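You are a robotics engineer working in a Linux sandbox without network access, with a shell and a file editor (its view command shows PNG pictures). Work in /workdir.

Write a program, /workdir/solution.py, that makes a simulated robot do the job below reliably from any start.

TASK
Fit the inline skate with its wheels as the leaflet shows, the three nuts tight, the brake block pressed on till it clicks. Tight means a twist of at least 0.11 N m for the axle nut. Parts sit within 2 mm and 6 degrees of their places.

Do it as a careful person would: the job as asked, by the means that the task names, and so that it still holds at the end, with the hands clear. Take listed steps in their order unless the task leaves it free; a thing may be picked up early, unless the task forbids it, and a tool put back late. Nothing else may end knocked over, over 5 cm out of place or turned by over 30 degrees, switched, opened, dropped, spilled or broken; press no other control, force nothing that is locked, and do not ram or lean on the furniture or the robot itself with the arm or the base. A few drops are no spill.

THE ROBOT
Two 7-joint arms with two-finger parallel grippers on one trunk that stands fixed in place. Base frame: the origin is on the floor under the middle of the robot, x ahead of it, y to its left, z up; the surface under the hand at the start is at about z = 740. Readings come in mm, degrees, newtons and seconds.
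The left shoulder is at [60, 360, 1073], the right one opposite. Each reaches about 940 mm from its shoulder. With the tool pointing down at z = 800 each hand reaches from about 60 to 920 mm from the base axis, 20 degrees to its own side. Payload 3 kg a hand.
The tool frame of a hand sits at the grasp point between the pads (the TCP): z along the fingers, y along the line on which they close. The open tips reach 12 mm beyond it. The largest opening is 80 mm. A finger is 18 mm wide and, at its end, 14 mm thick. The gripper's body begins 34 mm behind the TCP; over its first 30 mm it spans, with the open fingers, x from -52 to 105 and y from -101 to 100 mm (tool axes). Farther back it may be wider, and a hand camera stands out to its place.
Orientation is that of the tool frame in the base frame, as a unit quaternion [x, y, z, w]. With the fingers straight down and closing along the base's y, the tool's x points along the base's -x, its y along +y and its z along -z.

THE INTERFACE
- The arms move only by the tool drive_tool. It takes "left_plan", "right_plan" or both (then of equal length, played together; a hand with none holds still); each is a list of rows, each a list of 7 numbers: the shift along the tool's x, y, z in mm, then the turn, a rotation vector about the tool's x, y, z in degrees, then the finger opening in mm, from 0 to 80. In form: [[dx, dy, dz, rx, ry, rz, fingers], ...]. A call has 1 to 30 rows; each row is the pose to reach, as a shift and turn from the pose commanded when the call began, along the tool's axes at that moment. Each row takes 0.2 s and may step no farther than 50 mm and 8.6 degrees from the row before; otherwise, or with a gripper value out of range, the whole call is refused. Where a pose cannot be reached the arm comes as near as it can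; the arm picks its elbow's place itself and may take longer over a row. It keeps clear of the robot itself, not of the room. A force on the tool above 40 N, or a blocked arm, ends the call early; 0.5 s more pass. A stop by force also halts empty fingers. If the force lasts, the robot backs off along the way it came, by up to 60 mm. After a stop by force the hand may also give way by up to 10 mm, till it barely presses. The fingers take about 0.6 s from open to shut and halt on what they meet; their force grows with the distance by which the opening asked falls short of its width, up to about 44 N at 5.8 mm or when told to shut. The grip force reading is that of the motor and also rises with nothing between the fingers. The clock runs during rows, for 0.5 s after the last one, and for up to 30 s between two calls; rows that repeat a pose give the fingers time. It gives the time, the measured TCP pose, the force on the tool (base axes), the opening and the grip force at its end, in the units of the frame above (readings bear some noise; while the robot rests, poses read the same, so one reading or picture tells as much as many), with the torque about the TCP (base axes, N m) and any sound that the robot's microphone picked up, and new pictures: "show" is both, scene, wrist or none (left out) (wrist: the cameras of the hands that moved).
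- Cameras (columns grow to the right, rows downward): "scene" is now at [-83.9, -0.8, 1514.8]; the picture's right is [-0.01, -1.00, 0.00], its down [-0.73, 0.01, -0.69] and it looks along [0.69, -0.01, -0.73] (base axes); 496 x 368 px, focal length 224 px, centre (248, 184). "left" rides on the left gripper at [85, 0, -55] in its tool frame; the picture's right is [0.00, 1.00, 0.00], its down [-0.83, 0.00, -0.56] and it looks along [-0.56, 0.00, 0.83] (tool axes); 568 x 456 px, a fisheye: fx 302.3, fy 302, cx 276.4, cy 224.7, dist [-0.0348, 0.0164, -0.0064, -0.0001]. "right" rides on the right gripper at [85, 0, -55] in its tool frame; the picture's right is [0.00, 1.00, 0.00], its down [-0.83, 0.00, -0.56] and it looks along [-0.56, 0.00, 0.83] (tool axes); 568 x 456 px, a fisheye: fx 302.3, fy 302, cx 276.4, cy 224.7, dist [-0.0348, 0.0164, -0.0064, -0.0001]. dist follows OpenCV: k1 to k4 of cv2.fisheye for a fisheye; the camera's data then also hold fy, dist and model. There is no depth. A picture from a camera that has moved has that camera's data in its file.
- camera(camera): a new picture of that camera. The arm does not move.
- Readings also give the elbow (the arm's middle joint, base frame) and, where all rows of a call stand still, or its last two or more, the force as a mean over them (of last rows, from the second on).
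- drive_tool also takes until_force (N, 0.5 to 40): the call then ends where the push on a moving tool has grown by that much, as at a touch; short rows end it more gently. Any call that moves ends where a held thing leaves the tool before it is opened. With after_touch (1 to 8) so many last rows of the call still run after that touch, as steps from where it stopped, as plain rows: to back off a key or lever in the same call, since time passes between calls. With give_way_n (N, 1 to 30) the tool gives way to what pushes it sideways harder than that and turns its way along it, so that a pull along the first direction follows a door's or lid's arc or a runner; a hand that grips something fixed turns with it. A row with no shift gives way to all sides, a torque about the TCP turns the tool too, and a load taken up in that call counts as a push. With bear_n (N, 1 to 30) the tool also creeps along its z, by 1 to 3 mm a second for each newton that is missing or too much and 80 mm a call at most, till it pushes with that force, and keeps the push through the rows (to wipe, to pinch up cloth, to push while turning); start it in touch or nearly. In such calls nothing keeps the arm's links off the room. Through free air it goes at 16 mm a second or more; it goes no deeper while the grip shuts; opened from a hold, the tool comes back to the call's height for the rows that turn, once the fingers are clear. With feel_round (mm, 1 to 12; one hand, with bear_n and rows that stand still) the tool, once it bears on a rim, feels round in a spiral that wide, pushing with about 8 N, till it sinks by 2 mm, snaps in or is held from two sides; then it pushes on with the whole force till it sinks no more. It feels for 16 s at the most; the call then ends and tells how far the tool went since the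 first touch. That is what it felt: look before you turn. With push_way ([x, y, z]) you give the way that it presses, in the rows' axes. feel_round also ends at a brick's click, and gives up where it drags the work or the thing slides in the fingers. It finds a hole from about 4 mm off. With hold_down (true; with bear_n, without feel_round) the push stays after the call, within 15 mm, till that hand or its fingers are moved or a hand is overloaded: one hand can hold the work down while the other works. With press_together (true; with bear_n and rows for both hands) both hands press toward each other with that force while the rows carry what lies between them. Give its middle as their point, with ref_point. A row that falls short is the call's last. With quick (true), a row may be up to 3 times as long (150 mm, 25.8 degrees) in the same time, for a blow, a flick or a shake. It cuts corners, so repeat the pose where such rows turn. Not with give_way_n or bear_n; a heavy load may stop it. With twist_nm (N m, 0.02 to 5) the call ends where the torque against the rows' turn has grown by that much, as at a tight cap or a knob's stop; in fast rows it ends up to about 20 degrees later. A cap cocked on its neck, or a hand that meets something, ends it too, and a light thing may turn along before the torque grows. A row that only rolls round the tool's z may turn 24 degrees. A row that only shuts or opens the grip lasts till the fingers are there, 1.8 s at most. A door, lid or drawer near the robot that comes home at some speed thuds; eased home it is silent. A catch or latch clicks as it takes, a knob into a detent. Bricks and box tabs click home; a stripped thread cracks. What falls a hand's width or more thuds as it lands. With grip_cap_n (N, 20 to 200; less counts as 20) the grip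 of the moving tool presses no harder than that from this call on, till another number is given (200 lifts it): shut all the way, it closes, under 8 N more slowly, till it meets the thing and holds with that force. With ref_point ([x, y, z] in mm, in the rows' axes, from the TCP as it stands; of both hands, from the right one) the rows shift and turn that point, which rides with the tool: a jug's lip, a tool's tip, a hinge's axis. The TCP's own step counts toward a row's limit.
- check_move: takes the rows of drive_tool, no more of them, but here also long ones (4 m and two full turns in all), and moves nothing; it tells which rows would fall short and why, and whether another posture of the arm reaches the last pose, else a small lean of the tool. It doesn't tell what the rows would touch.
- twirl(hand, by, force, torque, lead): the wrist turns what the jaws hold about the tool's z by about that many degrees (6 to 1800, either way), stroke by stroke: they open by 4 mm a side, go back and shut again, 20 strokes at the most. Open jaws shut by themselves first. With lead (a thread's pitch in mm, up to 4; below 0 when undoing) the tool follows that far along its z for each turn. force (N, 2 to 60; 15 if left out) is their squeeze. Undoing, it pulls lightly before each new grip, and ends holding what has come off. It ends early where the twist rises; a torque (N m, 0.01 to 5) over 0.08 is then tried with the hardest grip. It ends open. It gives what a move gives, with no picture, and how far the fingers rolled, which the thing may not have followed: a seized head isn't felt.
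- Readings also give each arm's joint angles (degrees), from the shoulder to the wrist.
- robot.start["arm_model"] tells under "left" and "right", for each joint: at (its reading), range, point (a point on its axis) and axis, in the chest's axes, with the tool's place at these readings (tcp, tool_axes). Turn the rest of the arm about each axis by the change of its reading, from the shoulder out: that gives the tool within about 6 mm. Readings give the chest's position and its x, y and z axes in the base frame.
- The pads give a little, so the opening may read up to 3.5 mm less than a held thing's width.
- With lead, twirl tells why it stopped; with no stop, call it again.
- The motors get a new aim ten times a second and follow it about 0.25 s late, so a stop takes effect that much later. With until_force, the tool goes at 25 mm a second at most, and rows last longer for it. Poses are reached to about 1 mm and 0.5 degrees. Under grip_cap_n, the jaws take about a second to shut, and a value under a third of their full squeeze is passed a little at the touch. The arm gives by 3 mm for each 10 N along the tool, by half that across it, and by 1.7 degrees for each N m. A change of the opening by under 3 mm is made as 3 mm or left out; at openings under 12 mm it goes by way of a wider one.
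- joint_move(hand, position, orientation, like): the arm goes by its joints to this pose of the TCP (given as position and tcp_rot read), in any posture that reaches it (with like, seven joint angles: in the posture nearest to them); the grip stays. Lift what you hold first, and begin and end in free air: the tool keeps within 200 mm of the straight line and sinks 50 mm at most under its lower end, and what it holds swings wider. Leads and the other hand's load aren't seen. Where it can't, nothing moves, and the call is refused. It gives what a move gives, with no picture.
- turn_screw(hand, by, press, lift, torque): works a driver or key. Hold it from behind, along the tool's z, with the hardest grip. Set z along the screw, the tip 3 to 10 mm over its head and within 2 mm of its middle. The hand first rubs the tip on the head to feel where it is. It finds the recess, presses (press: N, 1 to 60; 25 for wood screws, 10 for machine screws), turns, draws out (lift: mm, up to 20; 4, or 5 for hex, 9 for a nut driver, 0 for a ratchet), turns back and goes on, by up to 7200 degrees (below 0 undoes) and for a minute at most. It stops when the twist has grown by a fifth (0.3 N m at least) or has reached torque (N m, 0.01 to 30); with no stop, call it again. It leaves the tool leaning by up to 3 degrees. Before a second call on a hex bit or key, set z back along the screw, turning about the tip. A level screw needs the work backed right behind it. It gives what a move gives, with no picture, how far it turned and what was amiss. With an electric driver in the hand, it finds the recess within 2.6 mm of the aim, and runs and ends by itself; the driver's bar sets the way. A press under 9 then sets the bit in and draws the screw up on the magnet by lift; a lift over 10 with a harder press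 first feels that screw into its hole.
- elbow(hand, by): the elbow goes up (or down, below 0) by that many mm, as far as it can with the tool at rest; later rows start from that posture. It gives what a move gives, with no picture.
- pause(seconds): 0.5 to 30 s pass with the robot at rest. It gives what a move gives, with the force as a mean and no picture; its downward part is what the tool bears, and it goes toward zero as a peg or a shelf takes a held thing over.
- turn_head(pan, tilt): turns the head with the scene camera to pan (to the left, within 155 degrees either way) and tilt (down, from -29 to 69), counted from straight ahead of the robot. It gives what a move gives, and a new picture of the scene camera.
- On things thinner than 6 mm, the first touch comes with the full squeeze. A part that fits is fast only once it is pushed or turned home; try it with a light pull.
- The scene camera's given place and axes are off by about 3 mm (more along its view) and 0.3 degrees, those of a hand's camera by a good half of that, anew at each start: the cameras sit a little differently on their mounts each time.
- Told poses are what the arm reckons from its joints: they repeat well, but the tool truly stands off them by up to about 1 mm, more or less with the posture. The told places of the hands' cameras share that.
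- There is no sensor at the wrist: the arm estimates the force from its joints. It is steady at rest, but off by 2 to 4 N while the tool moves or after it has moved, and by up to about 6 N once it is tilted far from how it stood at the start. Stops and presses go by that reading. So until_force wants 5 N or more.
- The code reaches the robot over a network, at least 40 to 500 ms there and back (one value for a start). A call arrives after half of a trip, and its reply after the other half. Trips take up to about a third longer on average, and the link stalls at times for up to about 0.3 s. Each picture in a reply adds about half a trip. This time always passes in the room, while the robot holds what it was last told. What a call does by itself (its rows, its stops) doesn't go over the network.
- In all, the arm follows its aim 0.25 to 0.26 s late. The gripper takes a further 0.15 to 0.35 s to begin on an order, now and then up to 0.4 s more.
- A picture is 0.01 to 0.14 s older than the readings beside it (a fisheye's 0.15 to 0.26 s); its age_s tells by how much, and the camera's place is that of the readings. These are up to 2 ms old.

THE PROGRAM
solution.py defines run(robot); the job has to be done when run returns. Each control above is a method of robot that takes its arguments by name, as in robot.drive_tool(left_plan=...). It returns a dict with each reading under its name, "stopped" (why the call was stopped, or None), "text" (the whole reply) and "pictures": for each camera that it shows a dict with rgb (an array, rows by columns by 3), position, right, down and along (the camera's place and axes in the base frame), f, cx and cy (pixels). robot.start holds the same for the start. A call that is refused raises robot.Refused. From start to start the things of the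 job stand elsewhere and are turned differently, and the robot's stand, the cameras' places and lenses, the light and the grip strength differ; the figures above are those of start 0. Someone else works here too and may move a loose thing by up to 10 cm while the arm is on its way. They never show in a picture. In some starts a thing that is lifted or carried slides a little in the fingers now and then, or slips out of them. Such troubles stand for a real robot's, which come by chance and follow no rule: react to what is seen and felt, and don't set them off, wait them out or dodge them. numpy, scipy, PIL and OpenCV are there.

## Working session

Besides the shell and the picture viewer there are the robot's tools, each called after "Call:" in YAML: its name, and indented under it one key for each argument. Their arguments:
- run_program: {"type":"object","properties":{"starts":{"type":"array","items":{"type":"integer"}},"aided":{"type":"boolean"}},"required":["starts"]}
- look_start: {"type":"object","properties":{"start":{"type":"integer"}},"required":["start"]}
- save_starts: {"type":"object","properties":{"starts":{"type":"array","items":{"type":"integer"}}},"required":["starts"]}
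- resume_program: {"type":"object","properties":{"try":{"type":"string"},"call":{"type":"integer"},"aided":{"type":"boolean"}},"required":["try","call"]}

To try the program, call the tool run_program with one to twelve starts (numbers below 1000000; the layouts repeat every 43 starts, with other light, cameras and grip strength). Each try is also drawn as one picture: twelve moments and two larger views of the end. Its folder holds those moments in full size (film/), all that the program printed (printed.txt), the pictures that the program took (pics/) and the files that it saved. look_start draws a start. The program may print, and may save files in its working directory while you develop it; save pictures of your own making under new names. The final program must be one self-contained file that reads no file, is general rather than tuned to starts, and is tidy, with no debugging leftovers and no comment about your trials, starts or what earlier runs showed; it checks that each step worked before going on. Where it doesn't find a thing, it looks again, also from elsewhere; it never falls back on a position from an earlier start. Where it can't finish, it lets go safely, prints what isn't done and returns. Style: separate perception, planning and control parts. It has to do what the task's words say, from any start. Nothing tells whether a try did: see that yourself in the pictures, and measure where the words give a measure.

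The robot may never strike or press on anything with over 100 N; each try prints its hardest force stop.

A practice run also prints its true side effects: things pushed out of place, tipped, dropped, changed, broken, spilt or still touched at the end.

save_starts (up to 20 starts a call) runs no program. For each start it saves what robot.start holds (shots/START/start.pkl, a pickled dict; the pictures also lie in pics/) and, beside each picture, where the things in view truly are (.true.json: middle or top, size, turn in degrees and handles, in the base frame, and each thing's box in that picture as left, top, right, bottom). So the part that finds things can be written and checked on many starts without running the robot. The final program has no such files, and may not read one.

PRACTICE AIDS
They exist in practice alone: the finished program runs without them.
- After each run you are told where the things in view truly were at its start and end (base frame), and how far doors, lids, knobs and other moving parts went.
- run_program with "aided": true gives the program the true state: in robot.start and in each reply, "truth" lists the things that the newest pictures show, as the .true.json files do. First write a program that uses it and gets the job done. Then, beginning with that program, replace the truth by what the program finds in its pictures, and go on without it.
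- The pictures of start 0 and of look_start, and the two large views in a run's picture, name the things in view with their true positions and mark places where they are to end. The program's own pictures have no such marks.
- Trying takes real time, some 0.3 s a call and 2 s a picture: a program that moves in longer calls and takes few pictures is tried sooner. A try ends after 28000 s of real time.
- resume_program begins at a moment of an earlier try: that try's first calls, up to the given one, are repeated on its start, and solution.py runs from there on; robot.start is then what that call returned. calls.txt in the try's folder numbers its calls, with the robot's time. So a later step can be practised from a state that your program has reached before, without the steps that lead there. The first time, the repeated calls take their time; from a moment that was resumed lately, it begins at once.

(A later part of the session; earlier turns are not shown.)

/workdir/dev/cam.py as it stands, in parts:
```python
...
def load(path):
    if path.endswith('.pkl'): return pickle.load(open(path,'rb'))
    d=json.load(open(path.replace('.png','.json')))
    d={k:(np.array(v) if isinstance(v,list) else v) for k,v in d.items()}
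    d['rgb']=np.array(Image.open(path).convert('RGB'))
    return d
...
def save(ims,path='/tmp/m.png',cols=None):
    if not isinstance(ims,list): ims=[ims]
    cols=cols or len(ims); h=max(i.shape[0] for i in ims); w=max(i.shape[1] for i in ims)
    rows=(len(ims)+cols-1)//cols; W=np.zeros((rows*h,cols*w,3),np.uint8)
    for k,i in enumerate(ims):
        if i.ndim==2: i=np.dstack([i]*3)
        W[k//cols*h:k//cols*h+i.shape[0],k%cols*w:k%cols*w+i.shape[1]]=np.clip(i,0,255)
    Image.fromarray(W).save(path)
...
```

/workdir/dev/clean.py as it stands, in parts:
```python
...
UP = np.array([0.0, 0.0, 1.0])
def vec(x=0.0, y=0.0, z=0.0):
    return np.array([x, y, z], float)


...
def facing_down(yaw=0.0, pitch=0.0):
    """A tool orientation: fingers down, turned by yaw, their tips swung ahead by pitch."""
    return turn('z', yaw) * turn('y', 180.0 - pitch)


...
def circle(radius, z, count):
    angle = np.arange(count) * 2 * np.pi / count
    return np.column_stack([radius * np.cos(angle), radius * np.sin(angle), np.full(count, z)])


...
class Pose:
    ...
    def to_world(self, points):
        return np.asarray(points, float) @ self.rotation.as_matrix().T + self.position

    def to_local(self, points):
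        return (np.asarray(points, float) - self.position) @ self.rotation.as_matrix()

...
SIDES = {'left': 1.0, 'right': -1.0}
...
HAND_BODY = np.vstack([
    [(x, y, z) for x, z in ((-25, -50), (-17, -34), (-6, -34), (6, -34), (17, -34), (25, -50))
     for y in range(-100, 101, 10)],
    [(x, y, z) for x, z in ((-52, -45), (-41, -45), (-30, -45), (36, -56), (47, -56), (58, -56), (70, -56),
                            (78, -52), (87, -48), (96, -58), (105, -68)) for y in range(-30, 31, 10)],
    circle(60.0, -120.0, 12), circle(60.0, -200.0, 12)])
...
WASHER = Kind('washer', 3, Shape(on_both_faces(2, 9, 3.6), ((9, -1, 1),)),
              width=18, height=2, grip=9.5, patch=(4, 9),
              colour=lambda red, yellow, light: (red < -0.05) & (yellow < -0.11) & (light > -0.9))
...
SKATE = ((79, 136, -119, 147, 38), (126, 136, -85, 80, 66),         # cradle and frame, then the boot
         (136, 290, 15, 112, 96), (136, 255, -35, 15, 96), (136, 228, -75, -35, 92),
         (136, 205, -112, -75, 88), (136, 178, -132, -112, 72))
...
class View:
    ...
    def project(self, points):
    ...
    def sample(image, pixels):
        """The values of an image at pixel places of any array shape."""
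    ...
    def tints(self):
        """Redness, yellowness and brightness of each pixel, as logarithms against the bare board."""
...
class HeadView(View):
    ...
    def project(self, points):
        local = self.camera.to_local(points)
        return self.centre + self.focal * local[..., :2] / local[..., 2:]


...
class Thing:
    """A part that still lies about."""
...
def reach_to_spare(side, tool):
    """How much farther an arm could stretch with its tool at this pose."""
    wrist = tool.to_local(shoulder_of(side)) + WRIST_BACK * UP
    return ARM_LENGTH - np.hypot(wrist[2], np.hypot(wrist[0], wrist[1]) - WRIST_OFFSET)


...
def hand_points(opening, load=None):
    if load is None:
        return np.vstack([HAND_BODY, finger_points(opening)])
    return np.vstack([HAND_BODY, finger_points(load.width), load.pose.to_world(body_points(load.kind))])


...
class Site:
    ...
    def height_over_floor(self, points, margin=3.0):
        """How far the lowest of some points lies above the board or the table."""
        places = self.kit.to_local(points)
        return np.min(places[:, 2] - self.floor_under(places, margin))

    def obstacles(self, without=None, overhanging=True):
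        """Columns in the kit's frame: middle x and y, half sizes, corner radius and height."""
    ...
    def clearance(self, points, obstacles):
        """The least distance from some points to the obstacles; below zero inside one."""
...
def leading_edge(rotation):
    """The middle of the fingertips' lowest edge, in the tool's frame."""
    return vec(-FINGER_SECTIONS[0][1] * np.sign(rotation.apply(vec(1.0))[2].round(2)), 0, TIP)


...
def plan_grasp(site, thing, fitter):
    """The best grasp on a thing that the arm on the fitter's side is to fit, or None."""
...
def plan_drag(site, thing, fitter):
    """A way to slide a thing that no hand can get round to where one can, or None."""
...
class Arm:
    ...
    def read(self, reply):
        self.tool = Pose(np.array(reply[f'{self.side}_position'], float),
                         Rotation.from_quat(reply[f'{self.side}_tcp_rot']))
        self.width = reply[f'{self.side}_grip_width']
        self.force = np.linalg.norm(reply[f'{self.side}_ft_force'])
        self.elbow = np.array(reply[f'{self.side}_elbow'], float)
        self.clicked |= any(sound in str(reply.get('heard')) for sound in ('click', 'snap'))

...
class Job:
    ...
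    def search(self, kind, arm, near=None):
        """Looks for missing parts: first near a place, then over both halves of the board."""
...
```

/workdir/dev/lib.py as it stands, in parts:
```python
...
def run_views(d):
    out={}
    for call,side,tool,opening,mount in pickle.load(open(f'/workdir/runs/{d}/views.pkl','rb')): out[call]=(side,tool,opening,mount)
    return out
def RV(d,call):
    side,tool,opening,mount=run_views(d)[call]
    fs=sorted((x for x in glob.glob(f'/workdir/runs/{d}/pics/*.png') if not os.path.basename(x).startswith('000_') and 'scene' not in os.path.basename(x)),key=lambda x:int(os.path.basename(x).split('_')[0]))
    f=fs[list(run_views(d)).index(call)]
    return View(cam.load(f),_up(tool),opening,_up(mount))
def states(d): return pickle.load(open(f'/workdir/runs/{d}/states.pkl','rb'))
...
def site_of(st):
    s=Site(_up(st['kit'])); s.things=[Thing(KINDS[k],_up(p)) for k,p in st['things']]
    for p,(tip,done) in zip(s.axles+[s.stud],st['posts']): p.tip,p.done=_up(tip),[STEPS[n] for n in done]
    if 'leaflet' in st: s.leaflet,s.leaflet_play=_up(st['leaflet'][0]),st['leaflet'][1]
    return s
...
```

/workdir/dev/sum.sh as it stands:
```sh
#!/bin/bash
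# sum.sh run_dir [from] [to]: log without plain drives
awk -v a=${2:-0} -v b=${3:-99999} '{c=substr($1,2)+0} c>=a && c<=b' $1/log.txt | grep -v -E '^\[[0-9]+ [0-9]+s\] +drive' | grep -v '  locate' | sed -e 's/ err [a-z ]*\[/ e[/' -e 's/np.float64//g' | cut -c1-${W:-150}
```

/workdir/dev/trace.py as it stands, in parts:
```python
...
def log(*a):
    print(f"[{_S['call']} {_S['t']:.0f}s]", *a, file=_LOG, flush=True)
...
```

View /tmp/m.png

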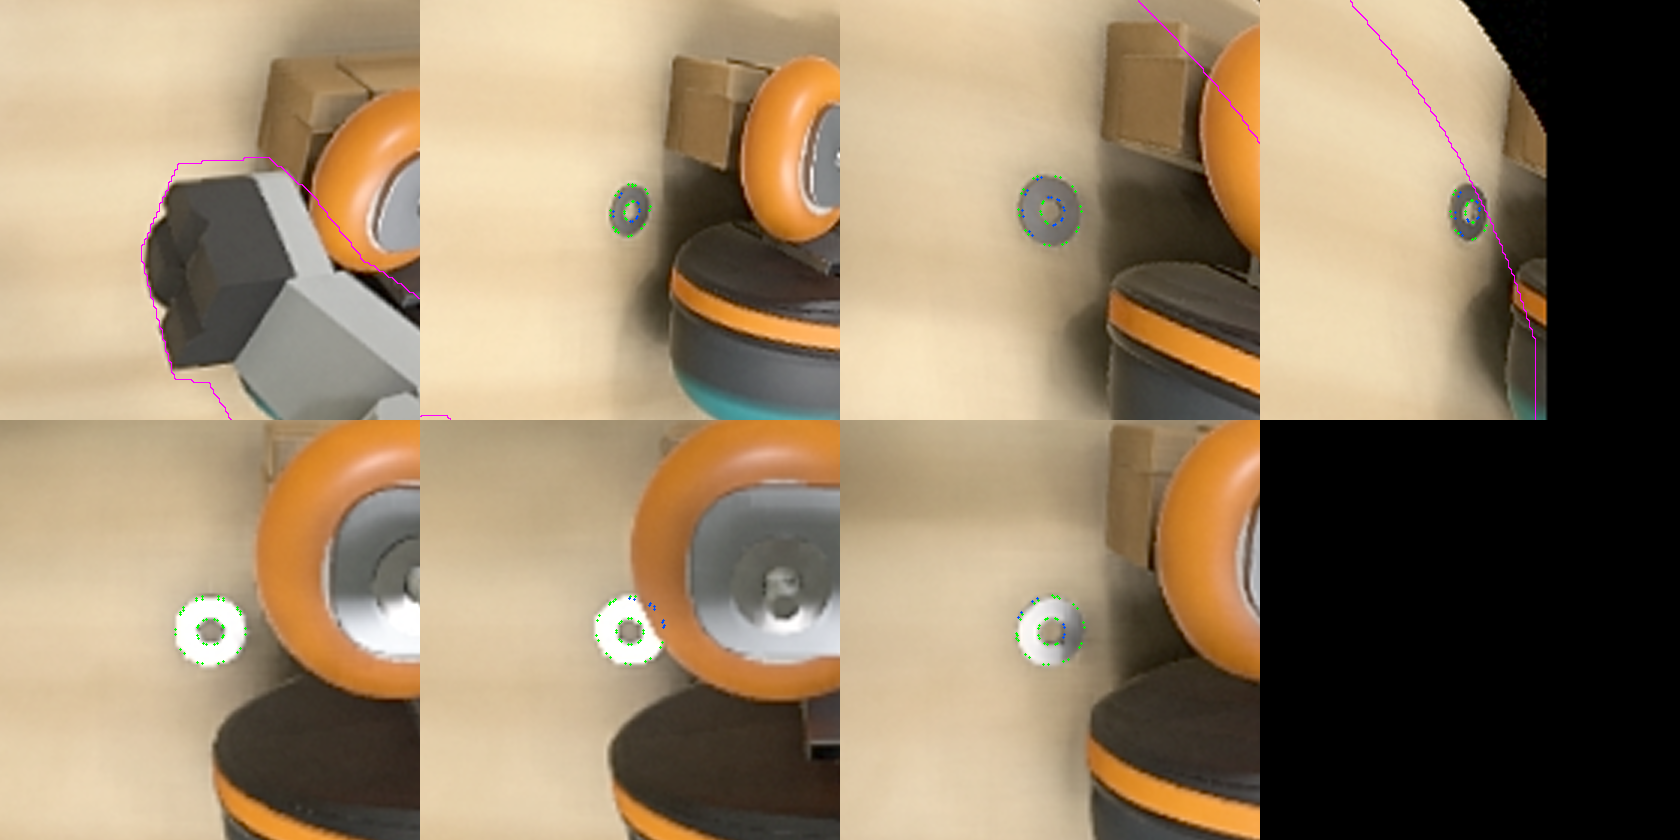

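```bash
cd /workdir && cat > /tmp/a.py <<'EOF'
exec(open('/workdir/dev/lib.py').read())
d='041_start394'
st=states(d)[-1]; site=site_of(st)
th=Thing(WASHER,Pose(site.kit.to_world(vec(133.6,-128.5,1)))); site.things=[t for t in site.things if t.kind is not WASHER]+[th]
print(plan_grasp(site,th,'right'),plan_drag(site,th,'right'))
ob=site.obstacles(th); res=[]
for side in SIDES:
  for yaw in range(-180,180,15):
    for pitch in (0,10,18,25,32,-12,-25,-38):
      R=facing_down(yaw,pitch); tool=Pose(th.pose.position+UP-R.apply(leading_edge(R)),R)
      res.append((round(site.clearance(tool.to_world(hand_points(0.0)),ob),1),round(site.clearance(tool.to_world(hand_points(26.0)),ob),1),round(site.height_over_floor(tool.to_world(HAND_BODY))),side,yaw,pitch,round(reach_to_spare(side,tool))))
for r in sorted([r for r in res if r[-1]>0],reverse=True)[:14]: print(r)
print(ob[:8])
EOF
python3 /tmp/a.py; nproc; ls dev/*.py | tr '\n' ' '
```

```text
None None
(np.float64(-8.4), np.float64(-9.2), 20, 'right', -105, -38, 97)
(np.float64(-8.4), np.float64(-11.0), 35, 'right', -105, -25, 87)
(np.float64(-8.4), np.float64(-13.9), 20, 'right', -120, -38, 118)
(np.float64(-8.5), np.float64(-10.0), 35, 'right', -75, -25, 49)
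(np.float64(-8.7), np.float64(-16.6), 20, 'right', -135, -38, 131)
(np.float64(-9.0), np.float64(-9.5), 20, 'right', -60, -38, 7)
(np.float64(-9.0), np.float64(-11.0), 23, 'right', 75, 25, 87)
(np.float64(-9.2), np.float64(-14.8), 11, 'right', 60, 32, 111)
(np.float64(-9.3), np.float64(-9.3), 35, 'right', -90, -25, 69)
(np.float64(-9.3), np.float64(-9.3), 23, 'right', 90, 25, 69)
(np.float64(-9.6), np.float64(-9.7), 11, 'right', 90, 32, 70)
(np.float64(-9.6), np.float64(-9.8), 20, 'right', -90, -38, 70)
(np.float64(-9.7), np.float64(-10.0), 11, 'right', 105, 32, 44)
(np.float64(-10.0), np.float64(-10.0), 20, 'right', -75, -38, 39)
[[ 107.5   14.    28.5  133.     0.    38. ]
 [ 131.    -2.5    5.    82.5    0.    66. ]
 [ 213.    63.5   77.    48.5    0.    96. ]
 [ 195.5  -10.    59.5   25.     0.    96. ]
 [ 182.   -55.    46.    20.     0.    92. ]
 [ 170.5  -93.5   34.5   18.5    0.    88. ]
 [ 157.  -122.    21.    10.     0.    72. ]
 [   0.   -45.    22.     7.     0.    12. ]]
2
dev/ba0.py dev/base.py dev/cam.py dev/clean.py dev/collect.py dev/diagA.py dev/drop.py dev/exp.py dev/fit0.py dev/g0.py dev/geo.py dev/lib.py dev/lint.py dev/posts.py dev/stop1.py dev/stop2.py dev/stop3.py dev/sub.py dev/trace.py 
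```

```bash
cd /workdir && cat src/e_detect.py
```

```text
@dataclass(frozen=True, eq=False)
class Thing:
    """A part that still lies about."""
    kind: Kind
    pose: Pose


def colour_response(views, kind, points, cell):
    """How much each point of a grid looks like a patch of a kind's colour, and at which turn of the patch."""
    inner, outer = kind.patch
    span = cell * int((outer + 12 + kind.length / 2) / cell)
    offsets = grid((-span, span + 1, -span, span + 1), cell)
    best, turns = np.zeros(points.shape[:2]), np.zeros(points.shape[:2])
    for view in views:
        way = view.camera.position - points
        seen = view.sees(points) & (way[..., 2] > 0.55 * np.linalg.norm(way, axis=-1))
        match = seen * view.sample(view.colour_match(kind), view.project(points))
        for angle in range(-90, 90, 6) if kind.length else (0,):
            x, y, _ = Pose(vec(), turn('z', angle)).to_local(offsets).transpose(2, 0, 1)
            radius = np.hypot(x, np.maximum(np.abs(y) - kind.length / 2, 0))
            patch, border = (inner <= radius) & (radius <= outer), np.abs(radius - outer - 8) <= 3
            inside, *beside = (cv2.filter2D(match, -1, mask / mask.sum()) for mask in [patch] + [
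                border & side for side in (x > 0, x < 0, y > kind.length / 2, y < -kind.length / 2)])
            response = inside - np.max(beside, axis=0)
            turns = np.where(response > best, angle, turns)
            best = np.maximum(best, response)
    return best, turns


def colour_share(views, kind, pose):
    """How much of a part at this pose has the colour of its kind."""
    ring = circle(np.mean(kind.patch), 0.0, 12)
    points = pose.to_world(np.vstack([ring + vec(y=share * kind.length) for share in (-0.3, 0.3)]))
    shares = [view.sample(view.colour_match(kind), view.project(points))[view.sees(points)] for view in views]
    return np.concatenate(shares + [[0.0]]).mean()


def find_kit(view):
    """The kit's frame, from the pattern of the six red bearings in one view, or None."""
    marks = np.array([place for kind, place in PEGGED if kind is BEARING])
    middle, board, cell = marks.mean(axis=0), TABLE_HEIGHT + BOARD_THICKNESS, 1.5
    points = at_height(view.camera.position, board) + grid((-300, 400, -350, 350), cell, middle[2] + 3.5)
    response, _ = colour_response([view], BEARING, points, cell)
    response = np.minimum(ndimage.maximum_filter(response, 3), 0.5) + 0.2 * response
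    best, frame = 0.0, None
    for yaw in range(-40, 41, 2):
        shifts = np.round(turn('z', yaw).apply(marks - middle)[:, :2] / cell).astype(int)
        score = np.mean([np.roll(response, -shift, axis=(0, 1)) for shift in shifts], axis=0)
        if score.max() > best:
            best = score.max()
            found = points[np.unravel_index(score.argmax(), score.shape)]
            frame = Pose(at_height(found - turn('z', yaw).apply(middle), board), turn('z', yaw))
    if frame is None:
        return None

    def supports(place):
        return np.array([locate([view], kind.shape, Pose(place.to_world(mark)), 3.0).support for kind, mark in PEGGED])

    one_peg_off = [frame.shifted(frame.rotation.apply(vec(x, y))) for x, y in ((60, 0), (-60, 0), (0, 65), (0, -65))]
    seen = supports(frame)
    is_best = all(seen.sum() > supports(other).sum() for other in one_peg_off)
    return frame if is_best and np.sum(seen[:len(marks)] > 0.3) >= 5 else None


def find_leaflet(view, kit):
    """The leaflet's frame in a picture of the head's camera, or None."""
    stand = kit.compose(LEAFLET_STAND)
    best = max((locate([view], LEAFLET, Pose(stand.position, turn('z', yaw) * stand.rotation), LEAFLET_PLAY, spin=2.0)
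                for yaw in range(-9, 10, 3)), key=lambda fit: fit.support)
    return best.pose if best.support > 0.45 else None


def block_is_reversed(views, pose):
    """Whether the dark hole of the brake block shows at the other end than this pose would have it."""
    evidence = 0.0
    for view, end in product(views, (-1, 1)):
        middle, face = (pose.to_world(circle(radius, end * BLOCK.height / 2, 12)) for radius in (2.0, 10.0))
        way = view.camera.position - middle[0]
        if end * way @ pose.axis > 0.4 * np.linalg.norm(way) and view.sees(middle).all():
            dark, light = (np.median(view.sample(view.rgb, view.project(ring))) + 6 for ring in (middle, face))
            evidence += end * (np.log(light / dark) - 0.45)
    return evidence > 0


def recognise(views, kind, guess, reach, rise):
    """Finds a part near a guess, whichever way it lies. It has to show in every view."""
    def tried(rotation, slack, limit=np.inf):
        fit = locate(views, kind.shape, Pose(guess.position, rotation), min(reach, limit), rise, slack, slack)
        if fit.pose.tilt > 90 and not kind.has_top:
            fit = replace(fit, pose=Pose(fit.pose.position, fit.pose.rotation * turn('x', 180)))
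        return fit

    def merit(fit):
        leans = LEVEL < fit.pose.tilt < 180 - LEVEL
        return (fit.support - 0.3 - 0.06 * leans) * fit.runs

    fits = [tried(turn('z', guess.yaw) if kind.length else Rotation.identity(), 3.0 if kind.length else 0.0)]
    if kind.has_top:
        fits.append(tried(turn('x', 180), 0.0))
    if kind.length:
        leaning = [tried(turn('z', guess.yaw) * turn(axis, sign * lean), 4.0)
                   for axis, lean in (('y', 16), ('y', 28), ('x', 7)) for sign in (-1, 1)]
        fits += [fit for fit in leaning if fit.support > CLEAR_SUPPORT]
    else:
        fits.append(tried(guess.rotation, 8.0))
        is_there = any(colour_share([view], kind, guess) > 0.2 for view in views)
        if is_there and max(fit.support for fit in fits) < CLEAR_SUPPORT:
            leans = (15, 30) + (() if kind.is_flat else (90,)) + ((150,) if kind.has_top else ())
            fits += [tried(turn('z', way) * turn('y', lean), 8.0, 5.0) for lean in leans for way in range(0, 360, 30)]
    best = max(fits, key=merit)
    if kind is BLOCK and block_is_reversed(views, best.pose):
        best = replace(best, pose=Pose(best.pose.position, best.pose.rotation * turn('x', 180)))
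    if best.pose.tilt < LEVEL:
        level = Pose(best.pose.position, turn('z', best.pose.yaw))
        best = refine(views, kind.shape, level, (1, 1, 1, 0, 0, 1.0 if kind.length else 0))
    single = [refine([view], kind.shape, best.pose, (0.5, 0.5, 0.5, 0, 0, 0)) for view in views]
    return best if all(fit.support > 0.2 or fit.runs < 12 for fit in single) else Fit(best.pose)


def locate_load(views, kind, tool, held):
    """Finds a held part near a pose in the tool's frame. It may have slid, and a long one may have tipped."""
    slack, leans, enough = (1.0, range(-12, 13, 3), 0.65) if kind.length else (0.0, (0,), FAINT_SUPPORT)
    pads = held.position[2] * UP
    guesses = [tool.compose(Pose(pads, turn('y', lean))).compose(held.shifted(-pads)) for lean in leans]
    fits = []
    for reach, rise in ((2.5, slack), (10.0, 2.0 + 2 * slack)):
        fits += [locate(views, kind.shape, guess, reach, rise, slack, slack) for guess in guesses]
        best = max(fits, key=lambda fit: fit.support)
        if best.support > enough:
            break
    return best


def measure_post(views, post, reach):
    """Corrects the place of a post's tip if the views bear it out. Returns their support."""
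    fit = locate(views, post.shape(), post.tip, reach, 1.5, 0.3)
    if fit.support > 0.3:
        post.tip = Pose(fit.pose.position, post.tip.rotation)
    return fit.support


def detect(views, kind, site, wanted):
    """Up to so many parts of a kind, not yet known to the site, that the views show."""
    cell = 3.0 if kind.length else 1.5
    places = grid(SEARCH_AREA, cell, kind.height / 2 + 3)
    places[..., 2] += site.floor_under(places)
    response, turns = colour_response(views, kind, site.kit.to_world(places), cell)
    response[~site.may_hold_parts(places)] = 0
    peaks = (response == ndimage.maximum_filter(response, int(1.2 * kind.width / cell))) & (response > 0.2)
    fits = []
    for index in sorted(zip(*np.nonzero(peaks)), key=lambda index: -response[index])[:wanted + 3]:
        guess = site.kit.compose(Pose(places[index] - 3 * UP, turn('z', turns[index])))
        near = sorted((view for view in views if view.sees(guess.position[None])[0]),
                      key=lambda view: apart(view.camera.position, guess.position))[:3]
        if len(near) < 2 or any(apart(guess.position, fit.pose.position) < 0.7 * kind.width for fit in fits):
            continue
        fit = recognise(near, kind, guess, 7.0, 9.0)
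        gap = site.height_over_floor(fit.pose.to_world(body_points(kind)), margin=-6.0)
        if fit.support > FAINT_SUPPORT and -6 < gap < 14 and colour_share(near, kind, fit.pose) > 0.3:
            fits.append(replace(fit, pose=fit.pose.shifted(-gap * UP)) if gap < 6 else fit)
        if sum(fit.support > CLEAR_SUPPORT for fit in fits) == wanted:
            break
    return [Thing(kind, fit.pose) for fit in sorted(fits, key=lambda fit: -fit.support)[:wanted]]
```

```bash
cd /workdir && sed -n 1,110p src/c_view.py
```

```text
# ---------------------------------------------------------------------------------------------
# Perception
# ---------------------------------------------------------------------------------------------

EDGE_FLOOR = 2.0            # grey levels a pixel: weaker gradients count as grain
RUN_PIXELS = 7.0            # the length of one run of an outline
CLEAR_SUPPORT, FAINT_SUPPORT = 0.55, 0.36
LEVEL = 4.0                 # a part that leans by less counts as level
SEARCH_AREA = (-100, 420, -520, 520)


class View:
    """One picture of a hand's camera, with the pose and the opening that the hand had."""

    def __init__(self, picture, tool, opening, mount):
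        self.picture, self.tool, self.opening = picture, tool, opening
        self.camera = tool.compose(mount)
        self.focal = np.array([picture['f'], picture['fy']])
        self.centre = np.array([picture['cx'], picture['cy']])
        self.rgb = picture['rgb'].astype(np.float32)

    def remounted(self, mount):
        """The same picture, for a camera that sits on the hand as given."""
        view = copy(self)
        view.camera = self.tool.compose(mount)
        return view

    def carried_to(self, tool):
        """The same picture, as it would show a held part with the hand at another pose."""
        view = copy(self)
        view.tool, view.camera = tool, tool.compose(self.tool.relative(self.camera))
        return view

    def project(self, points):
        local = self.camera.to_local(points)
        across = np.maximum(np.hypot(local[..., 0], local[..., 1]), 1e-9)
        angle = np.arctan2(across, local[..., 2])
        k1, k2, k3, k4 = self.picture['dist']
        square = angle * angle
        radius = angle * (1 + square * (k1 + square * (k2 + square * (k3 + square * k4))))
        return self.centre + self.focal * local[..., :2] * (radius / across)[..., None]

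    @staticmethod
    def sample(image, pixels):
        """The values of an image at pixel places of any array shape."""
        flat = pixels.reshape(-1, 2).astype(np.float32)
        count = len(flat)
        padded = np.pad(flat, ((0, -count % 1024 + 1024), (0, 0))).reshape(-1, 1024, 2)
        values = cv2.remap(image, padded, None, cv2.INTER_LINEAR)
        return values.reshape(padded.shape[0] * 1024, -1)[:count].reshape(
            pixels.shape[:-1] + image.shape[2:])

    def sees(self, points):
        """Which points fall in the picture, clear of the hand itself."""
        return self.sample(self.open_sight, self.project(points)) > 0.99

    @cached_property
    def open_sight(self):
        rows, columns = self.rgb.shape[:2]
        mask = np.zeros((rows, columns), np.uint8)
        cv2.circle(mask, tuple(int(v) for v in self.centre), LENS_RADIUS, 1, -1)
        palm = PALM_ROW - PALM_BEND * (np.arange(columns) - self.centre[0]) ** 2
        mask[np.arange(rows)[:, None] > palm] = mask[:3] = mask[:, :3] = mask[:, -3:] = 0
        for side in (-1, 1):
            corners = [self.project(self.tool.to_world(
                [(x, side * (self.opening / 2 + y), z) for x in (-half, half) for y in span]))
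                for z, half, span in FINGER_SECTIONS]
            for lower, upper in zip(corners, corners[1:]):
                hull = cv2.convexHull(np.vstack([lower, upper]).round().astype(np.int32))
                cv2.fillConvexPoly(mask, hull, 0)
        return cv2.erode(mask, np.ones((3, 3), np.uint8)).astype(np.float32)

    @cached_property
    def slopes(self):
        """The gradients of brightness and of two colour differences, by their local strength."""
        red, green, blue = cv2.split(cv2.GaussianBlur(self.rgb, (0, 0), 0.7))
        channels = cv2.merge([(red + 2 * green + blue) / 4, 1.5 * (red - green), green - blue])
        along_u = cv2.Sobel(channels, cv2.CV_32F, 1, 0) / 8
        along_v = cv2.Sobel(channels, cv2.CV_32F, 0, 1) / 8
        energy = cv2.GaussianBlur((along_u ** 2 + along_v ** 2).sum(axis=2), (0, 0), 3.0)
        scale = 1 / np.sqrt(energy + EDGE_FLOOR ** 2)[..., None]
        return along_u * scale, along_v * scale

    @cached_property
    def tints(self):
        """Redness, yellowness and brightness of each pixel, as logarithms against the bare board."""
        smooth = cv2.GaussianBlur(self.rgb, (0, 0), 0.7)
        red, green, blue = np.log(smooth + 6).transpose(2, 0, 1)
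        tints = np.dstack([red - green, green - blue, green])
        exposed = (smooth[..., 0] < 247) | (smooth[..., 1] < 175)
        below = at_height(self.tool.position, TABLE_HEIGHT) + grid((-150, 150, -150, 150), 6.0)
        pixels = self.project(below[self.sees(below) & (below[..., 0] > TABLE_FRONT)])
        samples = self.sample(np.where(exposed[..., None], tints, 0.0), pixels)
        wood = samples[(np.abs(samples - WOOD_TINT) < WOOD_SPREAD).all(axis=1)]
        reference = np.median(wood, axis=0) if len(wood) > 60 else WOOD_TINT
        return np.where(exposed[..., None], tints - reference, 0.0).astype(np.float32)

    def colour_match(self, kind):
        return kind.colour(*self.tints.transpose(2, 0, 1)).astype(np.float32)

    def edge_strength(self, pixels, normals):
        """How strongly runs of pixels (last but one axis) lie on an edge with these normals."""
        along_u, along_v = (self.sample(slope, pixels) for slope in self.slopes)
        across = along_u * normals[..., :1] + along_v * normals[..., 1:]
        return np.linalg.norm(across.mean(axis=-2), axis=-1)


class HeadView(View):
```

```bash
cd /workdir && cat > /tmp/carve.py <<'EOF'
exec(open('/workdir/dev/lib.py').read())
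xs,ys,zs=np.arange(60,310,3.),np.arange(-160,180,3.),np.arange(1,112,3.)
G=np.stack(np.meshgrid(xs,ys,zs,indexing='ij'),-1).reshape(-1,3)
votes=np.zeros(len(G)); n=0
t=time.time()
for d in ['041_start394','041_start324','041_start327','041_start331','041_start323','039_start309','038_start222','038_start107','038_start263']:
    site=site_of(states(d)[0]); W=site.kit.to_world(G); rv=run_views(d); last=[]
    for c,(side,tool,op,m) in rv.items():
        p=site.kit.to_local(np.array(tool[0]))
        if c<30 or not(-330<p[1]<330): continue
        if any(np.linalg.norm(p-q)<25 for q in last): continue
        last.append(p)
        v=RV(d,c); r,y,l=v.tints.transpose(2,0,1)
        wood=((abs(r)<0.06)&(abs(y)<0.1)&(l>-0.75)&(v.rgb[...,0]<250)).astype(np.uint8)
        wood=cv2.erode(wood,np.ones((4,4),np.uint8))*v.open_sight
        votes+=v.sample(wood.astype(np.float32),v.project(W))>0.99; n+=1
print(n,time.time()-t)
pickle.dump((xs,ys,zs,votes.reshape(len(xs),len(ys),len(zs))),open('/tmp/carve.pkl','wb'))
EOF
python3 /tmp/carve.py; cat > /tmp/a.py <<'EOF'
exec(open('/workdir/dev/lib.py').read())
xs,ys,zs,V_=pickle.load(open('/tmp/carve.pkl','rb'))
occ=V_<3
ims=[]
for z in (7,19,31,43,55,67,79,91):
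    k=np.argmin(abs(zs-z)); s=4
    im=np.clip(V_[:,:,k]*40,0,255).astype(np.uint8)[::-1,::-1]
    im=cv2.cvtColor(cv2.resize(im,None,fx=s,fy=s,interpolation=cv2.INTER_NEAREST),cv2.COLOR_GRAY2RGB)
    px=lambda x,y:(int((ys[-1]+1.5-y)/3*s),int((xs[-1]+1.5-x)/3*s))
    for b in SKATE:
        if b[4]>z: cv2.rectangle(im,px(b[0],b[2]),px(b[1],b[3]),(255,0,0),1)
    cv2.circle(im,px(133.6,-128.5),12,(0,200,0),1)
    cv2.putText(im,'z%d'%z,(5,20),0,.6,(0,0,255),2); ims.append(im)
cam.save(ims,cols=4)
EOF
python3 /tmp/a.py
```

```text
412 21.650325059890747
```

View /tmp/m.png

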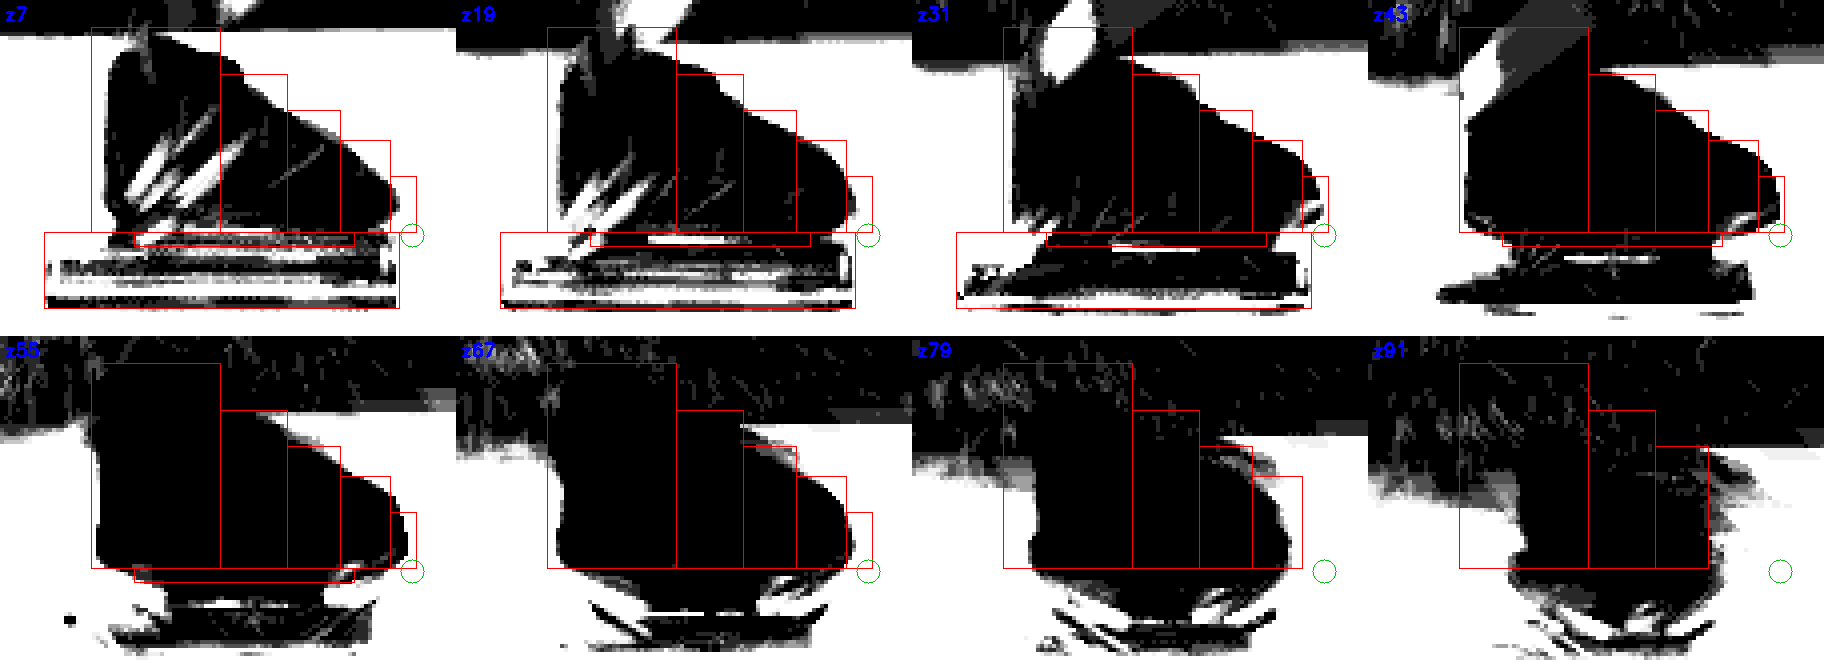

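```bash
cd /workdir && cat > /tmp/a.py <<'EOF'
import glob,re,numpy as np,pickle,os
for f in sorted(glob.glob('/workdir/runs/0[2-4]*/log.txt')):
    d=f.split('/')[-2]
    if d[:3] in('036','037','038'): continue
    L=open(f).read().split('\n')
    m=[re.search(r'find_kit \(array\(\[(.*?)\]',l) for l in L]; m=[x for x in m if x]
    if not m: continue
    P=np.array([float(v) for v in m[0].group(1).split(',')])
    for i,l in enumerate(L):
        if 'PRINT Trying again' in l and 'slipped' in l:
            dr=[x for x in L[:i] if 'drive' in x]
            pos=lambda x:(np.array([float(v) for v in re.search(r'\[ *([-\d. ]+)\] h',x).group(1).split()])-P).round().astype(int).tolist()
            part=re.search(r'the (.*) slipped',l).group(1)
            row=re.search(r'row (\d+)',dr[-1]); n=re.search(r'drive . (\d+)',dr[-1]).group(1)
            tp=[x for x in L[:i] if ' pick ' in x]
            t=lambda x:int(re.search(r' (\d+)s\]',x).group(1))
            nxt=[x for x in L[i:i+80] if ('detect' in x and '[(' in x) or ('find_on_post' in x and 'None' not in x)]
            print(d[:3],d[9:],part[:7],'from',pos(dr[-2]),'to',pos(dr[-1]),'row',row and row.group(1),'/',n,'dt',t(l)-t(tp[-1]) if tp else None,'|',re.sub(r'.*: \[\(|.*find_on','',nxt[0])[:26] if nxt else '')
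EOF
python3 /tmp/a.py
```

```text
024 44 wheel from [-34, -193, 57] to [39, -125, 109] row 4 / 8 dt 3 | [-5.5, -172.8, 11.5], 0)] 
025 100 spacer from [120, 219, 62] to [120, 140, 114] row 6 / 9 dt 2 | [120.0, 165.4, 5.0], 0)] (
025 89 washer from [179, 214, 62] to [147, 155, 114] row 5 / 9 dt 2 | [162.0, 180.1, 1.0], 0)] 
025 90 bearing from [3, 280, 22] to [3, 280, 62] row 5 / 5 dt 47 | [-0.3, 279.5, 11.0], 0)] (
025 90 bearing from [64, 281, 62] to [73, 225, 92] row 3 / 11 dt 2 | [60.1, 279.7, 10.9], 0)] (
025 90 washer from [183, 346, 65] to [154, 144, 119] row 7 / 13 dt 2 | [160.7, 195.1, 1.0], 0)] 
025 96 spacer from [16, 149, 54] to [72, 46, 103] row 5 / 9 dt 2 | [43.8, 93.4, 5.0], 0)] (3.
025 96 wheel from [96, -346, 57] to [103, -278, 101] row 3 / 10 dt 2 | [95.9, -354.0, 11.5], 0)] 
027 130 washer from [181, 346, 63] to [124, -50, 128] row 12 / 13 dt 4 | [110.9, 155.7, 9.0], 88)] 
027 133 bearing from [61, 215, 61] to [101, 146, 103] row 3 / 6 dt 2 | [76.4, 187.3, 3.5], 0)] 
027 134 washer from [183, 281, 63] to [163, 192, 117] row 5 / 10 dt 3 | [176.6, 262.1, 1.0], 0)] 
030 130 nut from [242, -312, 59] to [42, -173, 53] row 8 / 9 dt 3 | [71.0, -194.4, 8.0], 0)] 
030 144 washer from [41, 201, 50] to [40, 38, 50] row 4 / 7 dt 4 | [42.4, 110.0, 1.0], 0)] 
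030 144 washer from [46, 111, 54] to [18, 132, 22] row 4 / 4 dt 2 | [16.5, 120.0, 1.0], 0)] 
030 178 nut from [127, -406, 19] to [127, -406, 59] row 5 / 5 dt 134 | [135.8, -423.2, 11.4], 95)
030 181 nut from [44, -175, 51] to [44, -12, 51] row 5 / 6 dt 4 | [42.3, -79.5, 8.0], 0)] 
030 184 wheel from [173, -351, 57] to [76, -217, 52] row 4 / 7 dt 2 | [112.3, -277.3, 11.5], 0)]
030 185 bearing from [45, 199, 51] to [44, 60, 50] row 4 / 9 dt 3 | [41.2, 133.4, 3.5], 0)] 
030 185 bearing from [63, 344, 61] to [51, 251, 55] row 3 / 6 dt 2 | [56.0, 312.4, 3.5], 0)] 
030 185 wheel from [188, -294, 18] to [188, -293, 59] row 5 / 5 dt 41 | [187.9, -289.9, 11.5], 0)]
030 188 nut from [43, -173, 51] to [43, -10, 51] row 5 / 6 dt 3 | [25.8, -83.1, 11.1], 88)] 
035 20 bearing from [45, 200, 50] to [44, -84, 51] row 7 / 9 dt 4 | [42.8, -11.8, 3.5], 0)] 
035 21 spacer from [43, 151, 50] to [42, -84, 50] row 6 / 8 dt 3 | [42.6, -14.5, 5.0], 0)] 
035 22 wheel from [119, -409, 19] to [119, -409, 59] row 5 / 5 dt 47 | [120.0, -404.0, 11.5], 0)]
035 22 bearing from [61, 278, 63] to [42, 197, 50] row 3 / 4 dt 1 | [49.4, 236.1, 3.5], 0)] 
035 22 plate from [0, 23, 63] to [57, -17, 128] row 5 / 5 dt 2 | [54.1, -30.9, 2.0], 0)] (2
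035 26 washer from [183, 216, 62] to [116, 209, 57] row 3 / 8 dt 2 | [152.8, 211.0, 1.0], 0)] 
035 26 nut from [43, -174, 50] to [43, -9, 50] row 5 / 6 dt 5 | [42.7, -46.9, 8.0], 0)] (1
035 27 spacer from [45, -88, 50] to [105, -88, 110] row 5 / 6 dt 6 | [121.7, 215.9, 12.7], 0)] 
035 28 washer from [183, 213, 62] to [93, 204, 54] row 4 / 8 dt 2 | [138.3, 204.7, 1.0], 0)] 
035 28 washer from [141, 205, 52] to [50, 199, 50] row 8 / 10 dt 3 | [66.2, 200.8, 1.0], 0)] 
035 28 nut from [249, -430, 59] to [44, -177, 50] row 10 / 10 dt 4 | [57.3, -196.4, 8.0], 0)] 
039 302 wheel from [91, -312, 58] to [39, -176, 49] row 5 / 6 dt 2 | [55.5, -201.1, 11.5], 0)] 
039 302 washer from [40, 69, 50] to [98, 69, 108] row 5 / 6 dt 6 | [48.2, 68.4, 1.0], 0)] 
039 304 wheel from [107, -207, 58] to [43, -175, 52] row 8 / 8 dt 2 | [58.9, -181.6, 11.5], 0)] 
039 306 bearing from [-1, 279, 21] to [-1, 280, 61] row 5 / 5 dt 46 | [0.0, 280.2, 11.6], 0)] 
039 306 wheel from [-40, -241, 58] to [43, -176, 50] row 5 / 5 dt 2 | [19.1, -191.1, 16.4], 10)]
039 306 wheel from [107, -404, 57] to [53, -229, 58] row 5 / 8 dt 1 | [73.5, -290.1, 11.5], 0)] 
039 306 wheel from [206, -311, 18] to [206, -310, 58] row 5 / 5 dt 39 | [204.7, -308.3, 11.5], 0)]
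039 306 washer from [180, 214, 63] to [68, 202, 74] row 6 / 10 dt 2 | [106.1, 206.3, 1.0], 0)] 
039 309 brake b from [42, -175, 50] to [43, 126, 50] row 10 / 10 dt 6 | [41.4, 124.9, 12.5], 0)] (
039 310 wheel from [46, -388, 18] to [46, -388, 58] row 5 / 5 dt 57 | [45.7, -388.5, 11.5], 0)] 
040 316 spacer from [43, 70, 51] to [91, 70, 111] row 4 / 6 dt 5 | [42.9, 67.9, 5.0], 0)] 
041 324 washer from [104, -12, 96] to [104, -12, 87] row 7 / 9 dt 14 | _post -14.103205672475724 
041 327 washer from [42, 200, 51] to [41, 8, 51] row 5 / 7 dt 5 | [41.4, 78.5, 1.0], 0)] 
041 331 brake b from [215, -337, 67] to [154, -282, 66] row 3 / 9 dt 2 | [202.1, -327.4, 12.5], 0)]
041 394 washer from [45, -91, 51] to [104, -91, 108] row 6 / 6 dt 6 | [134.0, -127.9, 1.0], 0)] 
```

```bash
cd /workdir && python3 - <<'EOF'
import pickle,glob
f=sorted(glob.glob('shots/*/start.pkl'))[0]
s=pickle.load(open(f,'rb'))
for side in ('left','right'):
    m=s['arm_model'][side]; J=m['joints'] if 'joints' in m else m
    print(side,[(round(j['at']),j['range']) for j in J] if isinstance(J,list) else J.keys())
EOF
cat dev/drop.py; dev/sum.sh runs/035_start27 | grep -A12 'slipped' | cut -c1-130 | head -20
```

```text
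left dict_keys(['at', 'range', 'point', 'axis', 'slides', 'tcp', 'tool_axes'])
right dict_keys(['at', 'range', 'point', 'axis', 'slides', 'tcp', 'tool_axes'])

_rng = None
_pick0, _choose0 = Job.pick, choose_fitter
def _pick(j, arm, thing, grasp):
    global _rng
    ok = _pick0(j, arm, thing, grasp)
    if ok and thing.kind is PLATE and _rng is None:
        _rng = np.random.default_rng(int(abs(sum(j.robot.start['right_position'])) * 10))
        place = j.site.kit.to_world(vec(_rng.uniform(15, 50), _rng.uniform(-35, 35), _rng.uniform(95, 120)))
        arm.move(arm.aim.raised_to(place[2]), Pose(place - arm.aim.rotation.apply(arm.load.pose.position), arm.aim.rotation))
        log('DROP at', _rel(arm.load_pose.position))
        arm.load = None; arm.set_fingers(45.0)
        raise Interrupted('the test let the plate fall')
    return ok
Job.pick = _pick
def choose_fitter(site, kind, post):
    if kind is NUT and reach_to_spare('left', Pose(post.point_at(10.0), facing_down())) > EXACT_REACH: return 'left'
    return _choose0(site, kind, post)
_wrap(Job, 'slide', lambda r, j, arm, th, g: '%s from %s tilt %.0f by %s h%.0f t%.0f' % (th.kind.name, _rel(th.pose.position), th.pose.tilt, g.drag, heading_of(g.tool.rotation), 180 - g.tool.tilt))
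[173 266s] PRINT Trying again, as the spacer slipped out of the left hand
[180 271s] find_on_post None 
[187 282s] recognise spacer views 2 [121.7 215.9  12.7] tilt 0.0 sup 0.64 n 44  
[187 282s] detect spacer wanted 1: [([121.7, 215.9, 12.7], 0)] 
[192 290s] measure_post toe axle views 2 reach 4 sup 0.67 tip [102.  -90.8  81.9] 
[196 297s] recognise spacer views 2 [120.  214.6  14. ] tilt 0.0 sup 0.61 n 60  
[206 310s] check_load views 1 load [0.39 0.1  8.7 ] tilt 0.0 yaw -0.0 w 12.1  
[206 310s] pick spacer left ok=True h45 t0 open 27 exact True rel 0 cost 2.0 
[214 327s] try_on spacer ok=True height -30.6 (seat -31.2) 
[215 328s] ===== spacer heel axle real 9 min
[219 332s] measure_post heel axle views 2 reach 4 sup 0.71 tip [101.8  69.7  81.7] 
[224 338s] recognise spacer views 2 [116.4 217.   10.7] tilt 0.0 sup 0.31 n 59  
[226 340s] recognise spacer views 3 [118.6 218.2   9.9] tilt 0.0 sup 0.28 n 87  
```

```bash
cd /workdir && python3 - <<'EOF'
import pickle,glob
f=sorted(glob.glob('shots/*/start.pkl'))[0]
s=pickle.load(open(f,'rb'))
for side in ('left','right'):
    m=s['arm_model'][side]; print(side,m['at'],m['range'])
EOF
grep -v '^$' runs/035_start27/printed.txt | cut -c1-200 | tail -5; dev/sum.sh runs/035_start27 224 | grep -E 'PRINT|detect spacer.*\[\(|pick' | cut -c1-130 | head -12
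```

```text
left [8.21, -22.87, 4.06, 133.59, 1.67, 69.29, 11.34] [[-164.0, 164.0], [-99.0, 99.0], [-164.0, 164.0], [6.0, 174.0], [-164.0, 164.0], [-33.0, 179.0], [-209.0, 119.0]]
right [12.94, 13.51, 4.46, 100.31, -1.14, 66.18, 17.72] [[-164.0, 164.0], [-99.0, 99.0], [-164.0, 164.0], [6.0, 174.0], [-164.0, 164.0], [-33.0, 179.0], [-209.0, 119.0]]
Trying again, as the spacer slipped out of the left hand
The skate is fitted.
calls 877 robot time 1529.7 real min 67.7
[251 369s] detect spacer wanted 1: [([49.3, -90.8, 5.0], 0)] 
[266 390s] pick spacer right ok=True h-0 t18 open 27 exact False rel 18 cost 26.9 
[284 418s] pick spacer left ok=True h-0 t0 open 27 exact True rel 0 cost 0.2 
[313 469s] pick wheel right ok=True h-0 t0 open 74 exact True rel 0 cost 0.1 
[345 517s] pick wheel right ok=True h15 t0 open 74 exact True rel 0 cost 0.5 
[380 574s] pick wheel right ok=True h-30 t0 open 74 exact True rel 0 cost 1.0 
[425 647s] pick bearing left ok=True h-0 t0 open 36 exact True rel 0 cost 0.1 
[451 686s] pick bearing left ok=True h-0 t0 open 36 exact True rel 0 cost 0.1 
[481 728s] pick bearing left ok=True h-0 t0 open 36 exact True rel 0 cost 0.1 
[505 767s] pick plate right ok=True h90 t7 open 46 exact True rel 0 cost 15.9 
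[567 855s] pick washer left ok=True h15 t0 open 32 exact True rel 0 cost 0.6 
[596 894s] pick washer left ok=True h45 t0 open 32 exact True rel 0 cost 7.0 
```

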